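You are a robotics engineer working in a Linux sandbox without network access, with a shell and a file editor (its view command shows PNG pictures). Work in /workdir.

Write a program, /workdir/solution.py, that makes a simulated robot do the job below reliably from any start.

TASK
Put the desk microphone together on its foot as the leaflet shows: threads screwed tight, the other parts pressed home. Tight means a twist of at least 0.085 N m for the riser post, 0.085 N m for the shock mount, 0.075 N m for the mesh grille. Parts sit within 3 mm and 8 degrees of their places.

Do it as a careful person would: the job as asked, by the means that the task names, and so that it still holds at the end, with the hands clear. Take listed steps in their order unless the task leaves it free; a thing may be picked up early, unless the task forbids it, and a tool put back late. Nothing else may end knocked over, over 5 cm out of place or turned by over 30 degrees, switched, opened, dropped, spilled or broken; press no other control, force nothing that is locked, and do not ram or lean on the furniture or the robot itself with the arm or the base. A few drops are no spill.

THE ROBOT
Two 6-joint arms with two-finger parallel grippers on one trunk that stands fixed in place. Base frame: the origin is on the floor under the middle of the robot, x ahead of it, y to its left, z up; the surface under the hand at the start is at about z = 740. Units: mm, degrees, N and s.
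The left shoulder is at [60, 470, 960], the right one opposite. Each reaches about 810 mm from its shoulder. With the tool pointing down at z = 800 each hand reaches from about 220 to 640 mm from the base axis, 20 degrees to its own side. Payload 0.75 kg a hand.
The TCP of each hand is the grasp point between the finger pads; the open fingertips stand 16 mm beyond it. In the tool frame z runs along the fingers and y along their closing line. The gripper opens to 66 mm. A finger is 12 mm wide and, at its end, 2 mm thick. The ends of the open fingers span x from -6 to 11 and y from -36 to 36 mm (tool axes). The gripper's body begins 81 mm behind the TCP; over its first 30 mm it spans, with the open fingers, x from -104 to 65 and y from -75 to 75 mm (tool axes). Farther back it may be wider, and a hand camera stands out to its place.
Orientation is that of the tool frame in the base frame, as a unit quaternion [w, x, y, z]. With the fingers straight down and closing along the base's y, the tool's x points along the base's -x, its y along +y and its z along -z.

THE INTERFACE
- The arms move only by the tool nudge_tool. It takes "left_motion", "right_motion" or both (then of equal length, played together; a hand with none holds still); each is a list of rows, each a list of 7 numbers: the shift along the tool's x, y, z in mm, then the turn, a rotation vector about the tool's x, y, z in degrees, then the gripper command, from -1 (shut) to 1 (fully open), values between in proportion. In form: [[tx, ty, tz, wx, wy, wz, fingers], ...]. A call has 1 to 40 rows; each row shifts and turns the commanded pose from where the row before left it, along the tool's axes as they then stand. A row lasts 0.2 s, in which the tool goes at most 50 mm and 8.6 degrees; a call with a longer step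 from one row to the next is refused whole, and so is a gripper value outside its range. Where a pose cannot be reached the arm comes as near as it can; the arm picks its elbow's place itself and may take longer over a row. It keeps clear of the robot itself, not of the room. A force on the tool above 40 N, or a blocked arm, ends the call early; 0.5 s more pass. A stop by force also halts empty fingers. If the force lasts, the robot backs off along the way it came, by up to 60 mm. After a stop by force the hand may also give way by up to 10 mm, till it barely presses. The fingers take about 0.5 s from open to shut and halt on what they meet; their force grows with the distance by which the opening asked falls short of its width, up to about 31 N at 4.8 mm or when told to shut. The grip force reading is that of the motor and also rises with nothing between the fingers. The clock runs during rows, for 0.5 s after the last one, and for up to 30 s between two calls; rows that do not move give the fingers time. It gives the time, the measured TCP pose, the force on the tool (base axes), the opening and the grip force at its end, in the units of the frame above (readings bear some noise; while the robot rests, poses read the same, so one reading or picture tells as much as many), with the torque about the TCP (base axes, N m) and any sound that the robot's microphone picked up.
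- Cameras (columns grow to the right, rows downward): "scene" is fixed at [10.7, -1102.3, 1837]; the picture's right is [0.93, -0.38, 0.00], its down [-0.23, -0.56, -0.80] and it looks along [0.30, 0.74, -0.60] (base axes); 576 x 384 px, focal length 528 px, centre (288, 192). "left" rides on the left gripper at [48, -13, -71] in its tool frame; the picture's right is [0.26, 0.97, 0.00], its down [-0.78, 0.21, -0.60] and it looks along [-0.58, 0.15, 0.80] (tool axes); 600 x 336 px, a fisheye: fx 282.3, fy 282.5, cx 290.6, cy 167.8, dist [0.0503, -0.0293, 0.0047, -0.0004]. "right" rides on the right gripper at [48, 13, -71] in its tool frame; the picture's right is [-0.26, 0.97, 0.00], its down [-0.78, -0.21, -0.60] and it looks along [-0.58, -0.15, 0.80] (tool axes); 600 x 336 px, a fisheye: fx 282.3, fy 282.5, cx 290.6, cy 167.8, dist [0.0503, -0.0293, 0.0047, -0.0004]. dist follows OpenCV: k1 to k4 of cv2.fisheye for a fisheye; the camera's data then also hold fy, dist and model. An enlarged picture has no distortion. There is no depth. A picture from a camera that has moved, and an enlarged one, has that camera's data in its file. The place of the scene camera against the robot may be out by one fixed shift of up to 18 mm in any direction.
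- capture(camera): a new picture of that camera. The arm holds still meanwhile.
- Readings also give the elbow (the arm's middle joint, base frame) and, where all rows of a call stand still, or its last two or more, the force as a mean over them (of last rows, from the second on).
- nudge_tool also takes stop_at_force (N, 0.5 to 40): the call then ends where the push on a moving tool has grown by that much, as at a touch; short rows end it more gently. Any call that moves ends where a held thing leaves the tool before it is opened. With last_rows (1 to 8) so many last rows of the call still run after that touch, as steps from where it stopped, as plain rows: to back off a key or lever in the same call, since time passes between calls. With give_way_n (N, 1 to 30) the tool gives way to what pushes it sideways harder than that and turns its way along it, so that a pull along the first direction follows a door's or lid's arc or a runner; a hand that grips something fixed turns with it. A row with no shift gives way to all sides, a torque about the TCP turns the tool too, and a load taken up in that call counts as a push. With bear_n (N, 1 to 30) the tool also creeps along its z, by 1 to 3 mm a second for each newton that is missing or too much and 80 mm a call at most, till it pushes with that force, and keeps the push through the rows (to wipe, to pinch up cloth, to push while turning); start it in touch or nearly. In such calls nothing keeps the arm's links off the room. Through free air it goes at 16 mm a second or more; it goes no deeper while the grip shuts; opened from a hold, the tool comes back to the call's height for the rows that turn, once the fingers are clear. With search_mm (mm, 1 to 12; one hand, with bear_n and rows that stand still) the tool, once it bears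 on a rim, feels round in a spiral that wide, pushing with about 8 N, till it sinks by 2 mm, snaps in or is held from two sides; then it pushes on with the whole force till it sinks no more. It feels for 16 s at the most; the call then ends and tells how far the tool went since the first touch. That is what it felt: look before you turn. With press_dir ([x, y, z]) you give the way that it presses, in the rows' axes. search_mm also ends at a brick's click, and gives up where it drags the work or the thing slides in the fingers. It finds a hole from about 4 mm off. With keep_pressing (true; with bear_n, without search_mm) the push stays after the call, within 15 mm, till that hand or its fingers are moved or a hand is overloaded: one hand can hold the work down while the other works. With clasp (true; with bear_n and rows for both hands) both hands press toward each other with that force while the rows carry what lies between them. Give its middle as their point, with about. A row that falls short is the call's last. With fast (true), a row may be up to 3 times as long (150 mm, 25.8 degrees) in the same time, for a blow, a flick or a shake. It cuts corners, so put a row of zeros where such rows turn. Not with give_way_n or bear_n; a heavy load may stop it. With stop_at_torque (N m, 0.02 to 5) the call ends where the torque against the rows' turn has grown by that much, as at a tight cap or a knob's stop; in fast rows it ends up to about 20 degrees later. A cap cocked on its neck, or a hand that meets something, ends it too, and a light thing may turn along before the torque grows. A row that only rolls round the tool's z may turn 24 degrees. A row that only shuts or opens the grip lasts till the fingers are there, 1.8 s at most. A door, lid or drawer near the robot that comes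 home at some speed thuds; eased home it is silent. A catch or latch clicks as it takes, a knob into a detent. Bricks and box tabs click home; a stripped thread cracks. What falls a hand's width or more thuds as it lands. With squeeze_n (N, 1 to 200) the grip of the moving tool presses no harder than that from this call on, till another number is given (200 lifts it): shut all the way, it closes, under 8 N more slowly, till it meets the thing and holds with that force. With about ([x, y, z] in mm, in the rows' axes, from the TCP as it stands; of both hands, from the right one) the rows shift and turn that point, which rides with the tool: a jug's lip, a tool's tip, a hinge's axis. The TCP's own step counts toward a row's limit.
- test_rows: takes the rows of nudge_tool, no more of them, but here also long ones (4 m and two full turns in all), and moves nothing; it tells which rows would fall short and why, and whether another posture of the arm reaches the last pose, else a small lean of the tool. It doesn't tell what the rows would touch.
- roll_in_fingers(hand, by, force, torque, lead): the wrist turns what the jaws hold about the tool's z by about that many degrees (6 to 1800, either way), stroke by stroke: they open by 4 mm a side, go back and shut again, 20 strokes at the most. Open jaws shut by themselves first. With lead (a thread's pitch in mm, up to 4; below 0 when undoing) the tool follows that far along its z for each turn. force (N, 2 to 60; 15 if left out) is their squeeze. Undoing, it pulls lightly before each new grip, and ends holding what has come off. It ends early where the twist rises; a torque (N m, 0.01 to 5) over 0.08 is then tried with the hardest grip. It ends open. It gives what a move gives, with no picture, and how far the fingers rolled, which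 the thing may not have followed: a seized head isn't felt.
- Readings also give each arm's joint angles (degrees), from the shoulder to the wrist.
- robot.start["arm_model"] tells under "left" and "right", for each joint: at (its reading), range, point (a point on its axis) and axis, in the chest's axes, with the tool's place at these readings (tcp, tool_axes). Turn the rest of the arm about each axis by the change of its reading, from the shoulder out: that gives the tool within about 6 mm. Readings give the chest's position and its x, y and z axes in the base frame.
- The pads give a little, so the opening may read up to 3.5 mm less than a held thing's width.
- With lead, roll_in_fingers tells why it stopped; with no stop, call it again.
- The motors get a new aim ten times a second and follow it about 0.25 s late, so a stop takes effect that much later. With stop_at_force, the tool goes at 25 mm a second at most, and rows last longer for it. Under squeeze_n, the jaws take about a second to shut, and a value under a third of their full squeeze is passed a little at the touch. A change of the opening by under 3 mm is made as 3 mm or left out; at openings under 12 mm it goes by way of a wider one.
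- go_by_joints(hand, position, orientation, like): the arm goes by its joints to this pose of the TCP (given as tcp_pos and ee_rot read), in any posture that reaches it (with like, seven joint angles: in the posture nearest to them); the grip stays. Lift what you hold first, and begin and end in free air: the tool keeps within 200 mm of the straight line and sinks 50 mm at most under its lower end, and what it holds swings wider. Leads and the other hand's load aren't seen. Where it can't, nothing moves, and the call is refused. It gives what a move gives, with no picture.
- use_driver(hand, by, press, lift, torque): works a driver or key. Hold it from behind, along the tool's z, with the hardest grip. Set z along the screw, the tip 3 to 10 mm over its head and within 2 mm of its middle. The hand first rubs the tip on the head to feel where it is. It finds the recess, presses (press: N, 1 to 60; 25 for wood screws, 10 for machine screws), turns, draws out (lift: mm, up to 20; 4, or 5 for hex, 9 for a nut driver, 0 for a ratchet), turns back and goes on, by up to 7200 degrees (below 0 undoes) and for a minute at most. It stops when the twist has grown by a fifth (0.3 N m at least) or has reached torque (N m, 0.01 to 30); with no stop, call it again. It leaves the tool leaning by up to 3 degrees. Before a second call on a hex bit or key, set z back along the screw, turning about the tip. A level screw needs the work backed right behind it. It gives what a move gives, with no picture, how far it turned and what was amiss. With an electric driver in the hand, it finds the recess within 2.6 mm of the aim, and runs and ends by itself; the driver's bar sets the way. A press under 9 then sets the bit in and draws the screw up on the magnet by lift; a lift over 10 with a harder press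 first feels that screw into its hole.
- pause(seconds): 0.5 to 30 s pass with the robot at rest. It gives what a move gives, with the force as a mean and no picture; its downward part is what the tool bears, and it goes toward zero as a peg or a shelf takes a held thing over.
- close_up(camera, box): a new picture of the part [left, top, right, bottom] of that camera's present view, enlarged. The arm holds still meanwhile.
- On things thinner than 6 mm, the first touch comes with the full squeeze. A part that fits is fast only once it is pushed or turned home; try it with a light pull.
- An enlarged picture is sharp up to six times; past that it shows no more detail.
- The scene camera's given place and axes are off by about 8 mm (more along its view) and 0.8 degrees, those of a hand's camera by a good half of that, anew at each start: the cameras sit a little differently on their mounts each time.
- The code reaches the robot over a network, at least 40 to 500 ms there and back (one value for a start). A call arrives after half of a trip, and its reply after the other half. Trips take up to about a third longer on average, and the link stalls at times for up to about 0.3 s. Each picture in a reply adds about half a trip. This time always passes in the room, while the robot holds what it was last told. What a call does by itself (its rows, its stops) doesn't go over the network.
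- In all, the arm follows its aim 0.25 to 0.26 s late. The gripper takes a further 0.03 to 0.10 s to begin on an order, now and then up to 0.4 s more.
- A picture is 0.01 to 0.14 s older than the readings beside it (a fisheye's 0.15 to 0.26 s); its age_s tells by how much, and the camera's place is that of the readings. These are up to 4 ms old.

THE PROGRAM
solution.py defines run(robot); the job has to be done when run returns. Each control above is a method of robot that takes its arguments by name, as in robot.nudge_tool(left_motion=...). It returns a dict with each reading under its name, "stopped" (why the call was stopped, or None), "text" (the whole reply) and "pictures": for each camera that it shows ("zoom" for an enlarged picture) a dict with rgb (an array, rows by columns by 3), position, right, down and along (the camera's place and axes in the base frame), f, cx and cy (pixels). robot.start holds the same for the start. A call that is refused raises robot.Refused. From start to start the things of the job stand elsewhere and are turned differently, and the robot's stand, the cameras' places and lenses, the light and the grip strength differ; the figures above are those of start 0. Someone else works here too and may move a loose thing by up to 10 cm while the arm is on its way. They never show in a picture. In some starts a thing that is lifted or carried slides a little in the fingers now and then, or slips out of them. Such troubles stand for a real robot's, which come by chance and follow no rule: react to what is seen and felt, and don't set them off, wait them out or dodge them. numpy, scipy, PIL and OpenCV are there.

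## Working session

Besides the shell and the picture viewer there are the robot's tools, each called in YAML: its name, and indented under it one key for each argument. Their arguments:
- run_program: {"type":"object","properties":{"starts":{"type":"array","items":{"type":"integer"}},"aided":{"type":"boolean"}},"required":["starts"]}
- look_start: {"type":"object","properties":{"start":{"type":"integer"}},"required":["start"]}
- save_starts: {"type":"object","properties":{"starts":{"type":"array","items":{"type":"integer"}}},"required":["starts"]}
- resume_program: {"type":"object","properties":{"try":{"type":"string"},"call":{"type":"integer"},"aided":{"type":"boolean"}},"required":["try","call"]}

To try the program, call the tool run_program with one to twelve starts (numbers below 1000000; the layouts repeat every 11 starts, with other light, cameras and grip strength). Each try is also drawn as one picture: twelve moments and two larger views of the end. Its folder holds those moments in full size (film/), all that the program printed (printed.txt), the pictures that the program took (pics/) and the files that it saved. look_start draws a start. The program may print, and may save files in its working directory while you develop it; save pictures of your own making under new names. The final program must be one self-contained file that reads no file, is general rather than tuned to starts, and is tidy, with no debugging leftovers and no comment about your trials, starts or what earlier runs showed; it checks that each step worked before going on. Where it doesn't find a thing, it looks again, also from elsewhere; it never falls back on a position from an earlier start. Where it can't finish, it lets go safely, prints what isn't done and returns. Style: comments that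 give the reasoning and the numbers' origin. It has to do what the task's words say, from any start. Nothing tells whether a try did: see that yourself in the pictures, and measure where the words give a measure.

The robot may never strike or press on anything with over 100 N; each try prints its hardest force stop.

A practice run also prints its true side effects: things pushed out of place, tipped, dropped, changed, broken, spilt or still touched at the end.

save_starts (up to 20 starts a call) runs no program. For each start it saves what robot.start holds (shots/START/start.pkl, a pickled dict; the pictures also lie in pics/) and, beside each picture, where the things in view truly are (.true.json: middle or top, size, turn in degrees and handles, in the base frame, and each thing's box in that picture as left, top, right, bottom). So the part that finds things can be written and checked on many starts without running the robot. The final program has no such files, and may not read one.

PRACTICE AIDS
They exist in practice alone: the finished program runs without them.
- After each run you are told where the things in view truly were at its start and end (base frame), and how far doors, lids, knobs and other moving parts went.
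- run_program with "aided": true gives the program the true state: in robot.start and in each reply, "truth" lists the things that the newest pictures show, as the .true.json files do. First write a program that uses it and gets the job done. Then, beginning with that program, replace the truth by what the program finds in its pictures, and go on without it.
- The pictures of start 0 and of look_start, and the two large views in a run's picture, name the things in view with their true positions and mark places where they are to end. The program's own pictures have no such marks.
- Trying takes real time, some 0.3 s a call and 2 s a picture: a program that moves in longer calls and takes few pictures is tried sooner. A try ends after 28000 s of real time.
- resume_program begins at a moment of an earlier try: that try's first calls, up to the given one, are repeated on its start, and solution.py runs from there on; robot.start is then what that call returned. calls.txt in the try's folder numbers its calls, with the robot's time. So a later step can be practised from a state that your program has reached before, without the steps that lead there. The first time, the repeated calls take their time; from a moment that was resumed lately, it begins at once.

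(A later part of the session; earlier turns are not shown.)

```bash
cd /workdir; grep -h -E "^ *[0-9]+ +[0-9]+ +(down|searched \[|on \[)" runs/025_start*/dbg.txt | cut -c1-150 | awk '{print}' | head -120; grep -h "in hand" runs/025_start*/dbg.txt | awk '{n=$5; v=$13; gsub(/\]/,"",v); a[n]=a[n]" "v} END{for(k in a) print k, a[k]}' | cut -c1-900
```

```text
 145  44   down [-0.96  1.78 11.31] F [-4.  -6.7 14.4] Tz 0.01 w 18.8 <306 6 796 y17 t2> <308 4 756 y30 t0>
 147  44   searched [-0.4  -3.14  3.67] F [ 0.6  1.1 -1.8] Tz -0.02 w 18.8 <307 0 789 y17 t7> <308 3 756 y30 t0>
 148  45   on [0.34 0.31 4.59] F [ 0.6  1.1 -1.8] Tz -0.02 w 18.8 <307 0 789 y17 t7> <308 3 756 y30 t0>
 235  58   down [-0.49 -0.11  4.26] F [ 2.7 -8.  10.6] Tz -0.04 w 56.0 <305 1 822 y112 t0> <305 1 756 y30 t0>
 236  59   on [-0.5   0.24  4.54] F [ 2.7 -8.  10.6] Tz -0.04 w 56.0 <305 1 822 y112 t0> <305 1 756 y30 t0>
 375  86   down [-0.46 -0.26  5.77] F [ 0.6 -0.8  2.1] Tz -0.01 w 37.2 <303 2 855 y10 t0> <303 2 756 y28 t0>
 376  87   on [ 0.63 -0.74  6.05] F [ 0.6 -0.8  2.1] Tz -0.01 w 37.2 <303 2 855 y10 t0> <303 2 756 y28 t0>
 411  96   down [-0.14 -0.37  5.9 ] F [-0.1 -0.8 11.2] Tz -0.00 w 24.4 <304 1 897 y-142 t1> <303 2 756 y28 t0>
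 412  97   on [ 0.43 -0.22  6.06] F [-0.1 -0.8 11.2] Tz -0.00 w 24.4 <304 1 897 y-142 t1> <303 2 756 y28 t0>
 527 122   down [2.46 0.69 6.1 ] F [ 1.4  4.3 10.9] Tz -0.05 w 37.6 <305 4 909 y-47 t4> <303 2 756 y28 t0>
 529 122   searched [ 0.07 -4.29  3.13] F [ 1.1  1.6 -3. ] Tz 0.04 w 37.6 <302 -3 907 y-47 t2> <303 1 758 y28 t1>
 530 123   on [-1.1  -3.43  4.22] F [ 1.1  1.6 -3. ] Tz 0.04 w 37.6 <302 -2 907 y-47 t2> <303 2 757 y28 t1>
 206  60   down [ 0.64 -0.14  5.05] F [-4.7 10.5  7.4] Tz 0.07 w 18.9 <299 4 789 y-123 t0> <299 4 756 y38 t0>
 207  61   on [-0.02  0.01  4.58] F [-4.7 10.5  7.4] Tz 0.07 w 18.9 <299 4 789 y-123 t0> <299 4 756 y38 t0>
 310  75   down [ 0.43 -0.51  5.25] F [-1.9  5.1  4.9] Tz -0.01 w 56.4 <299 8 822 y35 t0> <299 8 756 y38 t0>
 311  76   on [-0.3   0.26  5.14] F [-1.9  5.1  4.9] Tz -0.01 w 56.4 <299 8 822 y35 t0> <299 8 756 y38 t0>
 448  99   down [ 0.49 -0.63  6.25] F [ 0.4 -1.   2. ] Tz -0.04 w 36.9 <298 9 856 y-108 t0> <298 10 756 y29 t0>
 449 100   on [-1.32  0.47  6.22] F [ 0.4 -1.   2. ] Tz -0.04 w 36.9 <298 9 856 y-108 t0> <298 10 756 y29 t0>
 519 113   down [0.09 1.71 3.04] F [ 4.6  8.3 11.3] Tz -0.03 w 24.5 <298 10 895 y52 t1> <298 10 756 y29 t0>
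 520 114   on [-0.24 -0.02  3.18] F [ 4.6  8.3 11.3] Tz -0.03 w 24.5 <298 10 895 y52 t1> <298 10 756 y29 t0>
 591 131   down [2.34 0.71 8.79] F [ 5.9 14.3  6.3] Tz -0.03 w 37.8 <301 11 911 y-14 t3> <298 10 756 y29 t0>
 593 131   searched [0.68 2.79 3.19] F [-3.2 -8.4 -5.8] Tz -0.02 w 37.5 <299 11 906 y-16 t1> <299 10 756 y29 t0>
 594 132   on [ 0.31  1.2  -1.65] F [-3.2 -8.4 -5.8] Tz -0.02 w 37.5 <299 11 906 y-16 t1> <299 10 756 y29 t0>
 164  48   down [0.17 0.02 4.87] F [ -6.7 -11.1   6.2] Tz 0.04 w 19.0 <312 9 789 y-18 t0> <312 9 756 y33 t0>
 165  49   on [0.17 1.16 4.16] F [ -6.7 -11.1   6.2] Tz 0.04 w 19.0 <312 9 789 y-18 t0> <312 9 756 y33 t0>
 255  63   down [-0.05  0.09  5.11] F [ 2.4 -2.9 12. ] Tz 0.00 w 55.5 <308 6 822 y72 t0> <308 6 756 y33 t0>
 256  64   on [-0.05  0.3   5.18] F [ 2.4 -2.9 12. ] Tz 0.00 w 55.5 <308 6 822 y72 t0> <308 6 756 y33 t0>
 405  91   down [-0.08 -0.62 12.67] F [ 3.1 -7.9  4. ] Tz 0.02 w 36.9 <307 6 862 y-30 t1> <307 7 756 y32 t0>
 407  91   searched [ 0.5  -1.12 -0.01] F [-0.7  3.3  1.6] Tz 0.01 w 36.9 <308 6 851 y-32 t1> <307 7 756 y32 t0>
 408  92   on [ 0.17 -0.22  1.23] F [-0.7  3.3  1.6] Tz 0.01 w 36.9 <308 6 851 y-32 t1> <307 7 756 y32 t0>
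 462 105   down [-0.4  -0.83  7.48] F [ 0.7 -2.1  8.1] Tz 0.04 w 24.3 <307 6 898 y71 t2> <307 7 756 y32 t0>
 486 110   down [-0.44 -0.37  6.94] F [-0.3  1.1  9.7] Tz 0.05 w 24.3 <307 6 896 y73 t0> <307 7 756 y32 t0>
 487 111   on [-0.24 -0.37  4.79] F [-0.3  1.1  9.7] Tz 0.05 w 24.3 <307 6 896 y73 t0> <307 7 756 y32 t0>
 686 176   down [ 0.81 -0.37  3.06] F [ 4.4  9.5 14.5] Tz 0.01 w 38.0 <307 7 906 y110 t0> <307 7 756 y32 t0>
 687 177   on [0.28 0.53 2.75] F [ 4.4  9.5 14.5] Tz 0.01 w 38.0 <307 7 906 y110 t0> <307 7 756 y32 t0>
 192  52   down [1.25 0.06 3.54] F [ 1.9 -3.7  7.4] Tz -0.03 w 18.9 <304 1 789 y26 t0> <304 1 756 y38 t0>
 193  53   on [0.41 0.03 3.44] F [ 1.9 -3.7  7.4] Tz -0.03 w 18.9 <304 1 789 y26 t0> <304 1 756 y38 t0>
 289  67   down [ 3.25 -3.92 11.23] F [ 1.1 -4.4 10.8] Tz 0.01 w 56.6 <304 4 829 y117 t5> <302 7 756 y37 t0>
 291  67   searched [ 1.29 -0.6   4.15] F [-1.3  0.6 -1.8] Tz 0.02 w 56.6 <302 7 822 y117 t0> <302 7 756 y37 t0>
 292  68   on [0.2  0.29 4.93] F [-1.3  0.6 -1.8] Tz 0.02 w 56.6 <302 7 822 y117 t0> <302 7 756 y37 t0>
 423  89   down [0.84 0.79 6.12] F [ 2.  -3.5  3.2] Tz -0.01 w 37.0 <303 9 856 y5 t0> <303 9 756 y27 t0>
 424  90   on [-0.65  1.31  6.14] F [ 2.  -3.5  3.2] Tz -0.01 w 37.0 <303 9 856 y5 t0> <303 9 756 y27 t0>
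 467  99   down [0.67 0.09 6.21] F [ 2.2 -2.   8.6] Tz -0.02 w 24.4 <303 8 897 y58 t0> <303 9 756 y27 t0>
 468 100   on [ 0.11 -0.17  6.38] F [ 2.2 -2.   8.6] Tz -0.02 w 24.4 <303 8 897 y58 t0> <303 9 756 y27 t0>
 145  44   down [-0.09  0.49  3.97] F [-8.6 14.9  8.5] Tz 0.04 w 18.8 <310 1 789 y-15 t0> <310 1 756 y37 t0>
 146  45   on [-0.18  0.07  4.22] F [-8.6 14.9  8.5] Tz 0.04 w 18.8 <310 1 789 y-15 t0> <310 1 756 y37 t0>
 246  59   down [ 0.7  -1.47  5.75] F [ 2.6 -1.9  9. ] Tz -0.04 w 55.4 <309 2 823 y102 t3> <309 3 756 y37 t0>
 247  60   on [-0.46 -0.28  5.98] F [ 2.6 -1.9  9. ] Tz -0.04 w 55.4 <309 2 823 y102 t3> <309 3 756 y37 t0>
 385  82   down [ 0.24 -0.29  7.9 ] F [ 0.3 -1.7  3.4] Tz 0.04 w 37.0 <309 3 857 y-1 t0> <308 4 756 y28 t0>
 386  83   on [ 0.95 -1.18  7.8 ] F [ 0.3 -1.7  3.4] Tz 0.04 w 37.0 <309 3 857 y-1 t0> <308 4 756 y28 t0>
 442  96   down [ 0.06 -0.07  4.84] F [ 2.4 -3.4 11. ] Tz 0.02 w 24.4 <309 3 895 y-177 t1> <308 4 756 y28 t0>
 443  97   on [ 0.08 -0.14  4.8 ] F [ 2.4 -3.4 11. ] Tz 0.02 w 24.4 <309 3 895 y-177 t1> <308 4 756 y28 t0>
 504 110   down [1.75 3.41 5.38] F [1.4 4.8 7. ] Tz -0.00 w 38.3 <308 3 912 y-172 t5> <308 4 756 y28 t0>
 530 115   down [1.36 4.1  5.92] F [ 1.8  3.9 11.5] Tz 0.04 w 38.0 <310 7 910 y-169 t2> <308 4 756 y28 t0>
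 532 115   searched [1.54 2.9  1.71] F [2.4 5.1 4.2] Tz 0.02 w 38.0 <310 6 906 y-167 t1> <309 4 757 y28 t1>
 533 116   on [1.59 1.64 3.79] F [2.4 5.1 4.2] Tz 0.02 w 38.0 <310 6 906 y-167 t1> <309 4 757 y28 t1>
 704 149   down [ 0.21  1.73 40.39] F [ 7.  12.1  2.2] Tz 0.03 w 49.2 <311 1 949 y-54 t3> <311 1 756 y25 t0>
 705 150   on [ 0.85  1.08 40.15] F [ 7.  12.1  2.2] Tz 0.03 w 49.2 <311 1 949 y-54 t3> <311 1 756 y25 t0>
 142  44   down [0.58 0.43 3.37] F [-1.3  1.6 10. ] Tz 0.08 w 18.9 <305 3 789 y-110 t0> <305 3 756 y37 t0>
 143  45   on [ 0.37 -0.22  3.3 ] F [-1.3  1.6 10. ] Tz 0.08 w 18.9 <305 3 789 y-110 t0> <305 3 756 y37 t0>
 234  59   down [ 0.56 -4.88 11.22] F [ 2.6 -4.6 14.7] Tz 0.01 w 54.7 <303 2 829 y-44 t4> <304 7 756 y37 t0>
 236  59   searched [0.15 1.46 2.97] F [-2.4  4.3 -6. ] Tz -0.01 w 53.6 <303 8 822 y-45 t0> <302 8 756 y38 t0>
 237  60   on [-0.79  1.42  4.65] F [-2.4  4.3 -6. ] Tz -0.01 w 53.6 <303 8 822 y-45 t0> <302 8 756 y38 t0>
 381  87   down [0.88 0.28 7.07] F [0.4 0.1 2.2] Tz 0.01 w 37.1 <300 6 856 y-4 t0> <300 7 756 y31 t0>
 382  88   on [ 1.07 -0.82  7.03] F [0.4 0.1 2.2] Tz 0.01 w 37.1 <300 6 856 y-4 t0> <300 7 756 y31 t0>
 420  97   down [1.26 0.57 6.74] F [ 0.6 -2.4  9.8] Tz -0.01 w 24.5 <300 7 898 y-158 t1> <300 7 756 y31 t0>
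 421  98   on [ 0.56 -0.42  7.04] F [ 0.6 -2.4  9.8] Tz -0.01 w 24.5 <300 7 898 y-158 t1> <300 7 756 y31 t0>
 507 118   down [2.26 0.54 6.34] F [ 0.5  1.7 14.7] Tz -0.03 w 38.4 <302 7 910 y-69 t1> <300 7 756 y31 t0>
 509 118   searched [3.2  3.27 0.62] F [-3.7 -7.  -6.4] Tz -0.06 w 37.7 <303 10 907 y-76 t1> <301 7 757 y32 t1>
 510 119   on [2.75 1.72 4.06] F [-3.7 -7.  -6.4] Tz -0.06 w 37.7 <303 9 907 y-76 t1> <301 7 757 y32 t1>
 145  44   down [1.24 1.68 5.88] F [-2.9 -1.4  5.9] Tz -0.00 w 19.0 <314 7 791 y122 t5> <312 5 756 y35 t0>
 146  45   on [0.59 0.84 6.35] F [-2.9 -1.4  5.9] Tz -0.00 w 19.0 <314 7 791 y122 t5> <312 5 756 y35 t0>
 238  59   down [-0.33  0.79  5.21] F [ 1.3 -5.1  3.9] Tz 0.01 w 56.7 <310 6 823 y122 t1> <310 5 756 y36 t0>
 239  60   on [0.13 0.75 5.48] F [ 1.3 -5.1  3.9] Tz 0.01 w 56.7 <310 6 823 y122 t1> <310 5 756 y36 t0>
 360  78   down [-0.7   0.24  3.7 ] F [0.9 0.2 1.5] Tz 0.00 w 36.9 <306 7 853 y-73 t1> <306 7 756 y32 t0>
 361  79   on [-0.51  0.37  3.47] F [0.9 0.2 1.5] Tz 0.00 w 36.9 <306 7 853 y-73 t1> <306 7 756 y32 t0>
 407  88   down [0.27 3.07 9.35] F [ 5.2  9.3 16.8] Tz -0.08 w 24.4 <307 11 900 y-9 t1> <306 7 756 y32 t0>
 409  88   searched [-0.39 -1.35  3.92] F [-3.1 -6.1 -2. ] Tz 0.00 w 24.4 <306 6 895 y-9 t1> <306 7 756 y32 t0>
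 410  89   on [ 0.04 -0.51  4.16] F [-3.1 -6.1 -2. ] Tz 0.00 w 24.4 <306 6 895 y-9 t1> <306 7 756 y32 t0>
 512 115   down [1.67 0.82 2.79] F [ 3.8  8.9 15.3] Tz 0.02 w 37.7 <308 9 907 y15 t6> <306 7 756 y32 t0>
 513 116   on [ 0.49 -0.3   3.78] F [ 3.8  8.9 15.3] Tz 0.02 w 37.7 <308 9 907 y15 t6> <306 7 756 y32 t0>
 172  52   down [ 0.07 -0.41  4.02] F [ 0.7 -1.1 12.4] Tz 0.03 w 18.9 <305 1 789 y-139 t0> <305 1 756 y37 t0>
 173  53   on [ 0.15 -0.19  3.86] F [ 0.7 -1.1 12.4] Tz 0.03 w 18.9 <305 1 789 y-139 t0> <305 1 756 y37 t0>
 272  67   down [ 1.98 -3.   11.56] F [-2.3  2.8 10.3] Tz 0.03 w 56.2 <306 1 829 y-114 t3> <304 3 756 y37 t0>
 274  67   searched [-0.29 -0.49  4.48] F [ 2.5 -4.5  0.3] Tz 0.01 w 56.2 <304 3 822 y-113 t0> <304 3 756 y37 t0>
 275  68   on [-0.02  0.05  4.72] F [ 2.5 -4.5  0.3] Tz 0.01 w 56.2 <304 3 822 y-113 t0> <304 3 756 y37 t0>
 163  48   down [ 0.61 -0.51  3.86] F [ 1.9 -4.3 13. ] Tz -0.04 w 18.9 <305 3 789 y-24 t0> <305 3 756 y37 t0>
 164  49   on [ 0.28 -0.08  3.57] F [ 1.9 -4.3 13. ] Tz -0.04 w 18.9 <305 3 789 y-24 t0> <305 3 756 y37 t0>
 244  62   down [ 0.38 -0.47  4.81] F [-1.9  1.   7.3] Tz -0.05 w 56.3 <301 12 822 y-127 t0> <301 12 756 y37 t0>
 245  63   on [0.04 0.13 4.79] F [-1.9  1.   7.3] Tz -0.05 w 56.3 <301 12 822 y-127 t0> <301 12 756 y37 t0>
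 354  84   down [ 0.47 -0.09  7.14] F [ 1.  -3.6  2.3] Tz 0.03 w 37.0 <299 18 857 y14 t0> <299 17 756 y35 t0>
 355  85   on [-0.57  1.64  7.26] F [ 1.  -3.6  2.3] Tz 0.03 w 37.0 <299 18 857 y14 t0> <299 17 756 y35 t0>
 402  94   down [ 0.84 -0.08  4.92] F [ 1.1 -4.5  7.9] Tz 0.00 w 24.6 <300 17 896 y92 t1> <299 17 756 y35 t0>
 403  95   on [0.25 0.3  4.63] F [ 1.1 -4.5  7.9] Tz 0.00 w 24.6 <300 17 896 y92 t1> <299 17 756 y35 t0>
 144  44   down [0.67 0.66 5.82] F [ 3.3  4.3 12.5] Tz 0.00 w 18.9 <308 -5 789 y-2 t0> <308 -5 756 y38 t0>
 145  45   on [-0.04  0.26  4.71] F [ 3.3  4.3 12.5] Tz 0.00 w 18.9 <308 -5 789 y-2 t0> <308 -5 756 y38 t0>
 241  64   down [ 0.   -0.82  9.61] F [-2.3  4.3 14. ] Tz 0.02 w 54.7 <305 -8 822 y-104 t0> <305 -8 756 y39 t0>
 243  64   searched [0.87 7.78 9.01] F [ 3.5 -5.  -2. ] Tz 0.00 w 55.0 <305 1 822 y-103 t0> <305 1 756 y54 t0>
 144  44   down [ 0.8  -0.63  4.23] F [0.9 0.  9.7] Tz -0.00 w 19.1 <312 0 789 y-105 t0> <312 0 756 y29 t0>
 145  45   on [ 0.22 -0.26  4.  ] F [0.9 0.  9.7] Tz -0.00 w 19.1 <312 0 789 y-105 t0> <312 0 756 y29 t0>
 237  59   down [ 0.32 -0.21  5.01] F [-0.2  3.2  8. ] Tz -0.00 w 56.5 <308 10 822 y-123 t0> <308 10 756 y29 t0>
 238  60   on [-0.51  0.31  5.34] F [-0.2  3.2  8. ] Tz -0.00 w 56.5 <308 10 822 y-123 t0> <308 10 756 y29 t0>
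 402  97   down [ 0.57 -0.17  7.07] F [ 1.1 -2.2  2.2] Tz 0.00 w 37.1 <300 17 857 y-121 t0> <300 17 756 y23 t0>
 403  98   on [-1.01  0.87  7.03] F [ 1.1 -2.2  2.2] Tz 0.00 w 37.1 <300 17 856 y-121 t0> <300 17 756 y23 t0>
 465 111   down [-0.6   4.02  9.03] F [ 2.8  6.3 12.3] Tz -0.02 w 24.5 <299 20 900 y87 t0> <300 17 756 y23 t0>
 467 111   searched [0.83 0.59 3.94] F [4.  7.9 1.3] Tz 0.01 w 24.5 <300 16 895 y88 t2> <300 17 756 y23 t0>
 468 112   on [-0.21 -0.34  3.8 ] F [4.  7.9 1.3] Tz 0.01 w 24.5 <300 16 895 y88 t2> <300 17 756 y23 t0>
 548 127   down [ 0.52  0.75 10.14] F [10.6  1.6 22.7] Tz 0.03 w 38.0 <295 19 910 y174 t2> <300 17 756 y23 t0>
 550 127   searched [ 0.3   0.24 10.23] F [ 2.1  3.2 -0.2] Tz 0.02 w 38.0 <294 18 910 y176 t3> <300 17 756 y23 t0>
 564 130   down [0.88 0.75 6.06] F [ 5.6  6.4 11.9] Tz 0.06 w 38.0 <300 17 906 y174 t0> <300 17 756 y23 t0>
 566 130   searched [0.12 2.09 5.99] F [3.  2.3 0.1] Tz -0.00 w 38.2 <299 19 906 y170 t1> <299 17 756 y24 t0>
capsule  0.96 0.98 0.73 0.9 0.97 0.77 0.92 0.98 0.94 0.95 0.96 0.98 0.8 0.92 0.98 0.94 0.97 0.93 0.98 0.79 0.97 0.97 0.84 0.98 0.95
body  0.7 0.9 0.83 0.76 0.88 0.81 0.74 0.73 0.89 0.84 0.77 0.71 0.88 0.85 0.78 0.68 0.89 0.86 0.83 0.76 0.89 0.85 0.83 0.83 0.84 0.77 0.69 0.73 0.72 0.75 0.74 0.7 0.83 0.8 0.68 0.71 0.84 0.86 0.77
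grille  0.45 0.51 0.51 0.52 0.52 0.43 0.47 0.52 0.52 0.47 0.57 0.45 0.53 0.41 0.54 0.54 0.67 0.54 0.56 0.43 0.51 0.53 0.5 0.45 0.58 0.51 0.68 0.44 0.48 0.4 0.51 0.63 0.47 0.51 0.55 0.53
riser  0.7 0.71 0.56 0.53 0.64 0.72 0.61 0.56 0.71 0.71 0.58 0.61 0.79 0.78 0.66 0.74 0.73 0.66 0.73 0.75 0.74 0.77 0.72 0.72 0.66 0.76 0.69 0.66 0.71 0.62 0.68 0.71 0.61 0.7 0.78 0.69
foam  0.51 0.51
mount  0.79 0.79 0.8 0.78 0.81 0.81 0.82 0.81 0.8 0.8 0.81 0.82 0.79 0.8 0.81 0.82 0.77 0.77 0.77 0.73 0.76 0.76 0.82 0.81
```

```bash
cd /workdir; ls runs | tail -15; grep -A60 "begin_foam" runs/025_start26/dbg.txt | cut -c1-230 | grep -v STATE | tail -62
```

```text
024_start18
024_start19
024_start20
024_start21
025_start22
025_start23
025_start24
025_start25
025_start26
025_start27
025_start28
025_start29
025_start30
025_start31
025_start32
 620 130   confirm foam 0.62 [-0.35 -0.04  0.59] [ 0. -0.  1.]
 623 130   at [-1.23  1.77 -1.57] [1.5 0.8 3.1]
 624 130   width 49.2
 625 130 TROUBLE the right arm was stopped: stopped in row 9 (right hand): the held thing left the tool; the commanded pose is now the measured one
 633 132 study foot 1.11 0.57 [306.08   1.02 739.63] [-0. -0.  1.] -64 <311 1 756 y25 t0>
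 638 134 study foam 1.01 0.53 [ 533.49 -248.51  748.52] [ 0.   -0.01  1.  ] 82 <538 -250 778 y-80 t0>
 638 134 take foam right [24.85 46.63 70.84  0.42 62.48 -7.51] 0.1 [ 0.  0. 32.]
 640 135   confirm foam 0.62 [ 0.12 -0.01  0.37] [ 0. -0.  1.]
 644 135   at [0.79 1.03 0.01] [-1.9 -0.5  2.9]
 645 135 TROUBLE the right arm was stopped: stopped in row 3 (right hand): the held thing left the tool; the commanded pose is now the measured one
 653 137 study foot 1.06 0.6 [305.87   1.13 739.59] [-0.  0.  1.] -65 <311 1 756 y25 t0>
 658 139 study foam 1.07 0.58 [ 533.45 -248.89  748.14] [ 0. -0.  1.] 91 <537 -250 778 y-80 t0>
 658 139 take foam right [ 25.14  46.61  70.97   0.08  62.56 -46.26] 0.1 [ 0.  0. 32.]
 660 140   confirm foam 0.63 [-0.33 -0.23  0.27] [0. 0. 1.]
 665 140   at [-0.31  0.18 -0.38] [2.8 1.5 3. ]
 666 140 TROUBLE the right arm was stopped: stopped in row 3 (right hand): the held thing left the tool; the commanded pose is now the measured one
 674 142 study foot 1.07 0.63 [306.04   0.82 739.31] [-0.  0.  1.] -65 <311 1 756 y25 t0>
 679 144 study foam 1.09 0.53 [ 533.34 -250.52  747.63] [0.01 0.   1.  ] 94 <538 -251 778 y-80 t0>
 679 144 take foam right [24.77 46.82 70.54  0.18 63.01 -9.8 ] 0.0 [ 0.  0. 32.]
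 681 145   confirm foam 0.62 [-0.19 -0.03  0.29] [0. 0. 1.]
 684 145   at [-0.12  0.63 -0.89] [1.7 1.8 2.5]
 685 145   width 49.2
 688 146   in hand foam [0.51, 0.3, 0.05, 0.36, 0.18, 0.33, 0.25, 0.51] [0.77 0.29 6.62] [-0.03  0.   -1.  ] was [1.93 0.   3.58] [ 0.  0. -1.] 49.2
 695 149   confirm foot 0.57 [1.19 0.55 0.41] [-0.  0.  1.]
 698 149   hover 55.78333333333333 [ 0.22 -0.32  0.35] [62.29 36.4  52.68  0.01 89.07  2.29]
 703 149   hover 49 [ 0.57 -0.2  -0.84] [62.3  36.41 53.72  0.04 88.1   3.01]
 704 149   down [ 0.21  1.73 40.39] F [ 7.  12.1  2.2] Tz 0.03 w 49.2 <311 1 949 y-54 t3> <311 1 756 y25 t0>
 705 150   in hand foam [0.51, 0.17, 0.38, 0.37, 0.22, 0.31, 0.32, 0.51] [0.79 0.41 6.69] [-0.03 -0.   -1.  ] was [0.77 0.29 6.62] [-0.03  0.   -1.  ] 49.2
 705 150   on [ 0.85  1.08 40.15] F [ 7.  12.1  2.2] Tz 0.03 w 49.2 <311 1 949 y-54 t3> <311 1 756 y25 t0>
 706 150   press 4 27.6 [ 0.    0.   40.15] F [1.4  2.98 5.78] Tz 0.04 w 49.2 <312 1 944 y-51 t1> <311 1 756 y25 t0>
 707 150   press 4 17.2 [ 0.    0.   40.15] F [0.85 2.11 6.29] Tz -0.01 w 49.2 <312 1 944 y-50 t0> <311 1 756 y25 t0>
 708 150   press 4 6.7 [ 0.    0.   40.15] F [1.16 2.25 6.03] Tz -0.02 w 49.5 <312 1 944 y-49 t1> <311 1 756 y25 t0>
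 716 152 check foam 0.62 [ 0.04 -0.21 13.03] 0.2 foot [307.62   2.06 739.64] <312 1 920 y-45 t0> <311 1 756 y25 t0>
 718 153   confirm foam 0.87 [-0.21 -0.49  0.66] [0. 0. 1.]
 721 153   press 4 12.2 [-0.22 -0.74 13.69] F [ 7.99 14.38  5.26] Tz -0.00 w 10.6 <312 1 920 y-45 t0> <311 1 756 y25 t0>
 722 153   press 4 10.9 [-0.22 -0.74 13.69] F [ 4.05  8.15 18.59] Tz 0.02 w 10.6 <312 2 919 y-45 t0> <311 1 756 y25 t0> heard: snap
 728 155 check foam 0.79 [-0.05 -0.03 11.24] 0.2 foot [306.97   1.   741.02] <311 1 919 y-45 t0> <311 1 756 y25 t0>
 730 156   confirm foam 0.83 [ 0.36  0.22 -0.03] [-0.  0.  1.]
 733 156   press 4 10.2 [ 0.33  0.19 11.21] F [ 7.93 14.26  6.2 ] Tz 0.00 w 10.6 <311 1 919 y-45 t0> <311 1 756 y25 t0>
 734 156   press 4 9.7 [ 0.33  0.19 11.21] F [ 3.59  5.77 20.09] Tz -0.03 w 10.6 <312 2 919 y-45 t0> <311 1 756 y25 t0>
 735 156   press 9 9.7 [ 0.33  0.19 11.21] F [-3.16 -5.9  14.55] Tz 0.01 w 10.6 <311 2 919 y-45 t0> <311 1 756 y25 t0>
 736 156   press 14 9.6 [ 0.33  0.19 11.21] F [-2.21 -5.42 18.09] Tz -0.01 w 10.6 <311 2 919 y-45 t0> <311 1 756 y25 t0>
 737 156   press 19 9.6 [ 0.33  0.19 11.21] F [-2.28 -4.8  18.98] Tz -0.02 w 10.6 <311 1 919 y-45 t0> <311 1 756 y25 t0>
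 738 156   press 24 9.5 [ 0.33  0.19 11.21] F [-3.9  -7.72 19.78] Tz -0.01 w 10.6 <311 1 919 y-45 t0> <311 1 756 y25 t0>
 739 156   press 29 9.5 [ 0.33  0.19 11.21] F [-2.06 -3.67 26.64] Tz 0.00 w 10.6 <311 2 919 y-45 t0> <311 1 756 y25 t0>
 740 156   press 34 9.3 [ 0.33  0.19 11.21] F [ 5.22  8.27 37.36] Tz -0.02 w 10.6 <311 2 918 y-45 t0> <311 1 756 y25 t0>
 746 158 check foam 0.65 [-0.32  0.09 10.93] 0.6 foot [306.67   1.35 741.25] <311 1 919 y-45 t0> <311 1 756 y25 t0>
 746 158 TROUBLE the foam is not home
Traceback (most recent call last):
  File "solution.py", line 2105, in harness
    try: f(ROBOT)
         ~^^^^^^^
  File "solution.py", line 2111, in main
    job=Job(robot); job.set_up(); job.assemble(); print('done')
                                  ~~~~~~~~~~~~^^
  File "solution.py", line 2034, in assemble
    self.fit(name)
    ~~~~~~~~^^^^^^
  File "solution.py", line 2025, in fit
    raise Trouble(f"the {name} is not home")
<run_path>.Trouble: the foam is not home
 746 158 END robot 1559 s, real 2645 s, cpu 192 s
```

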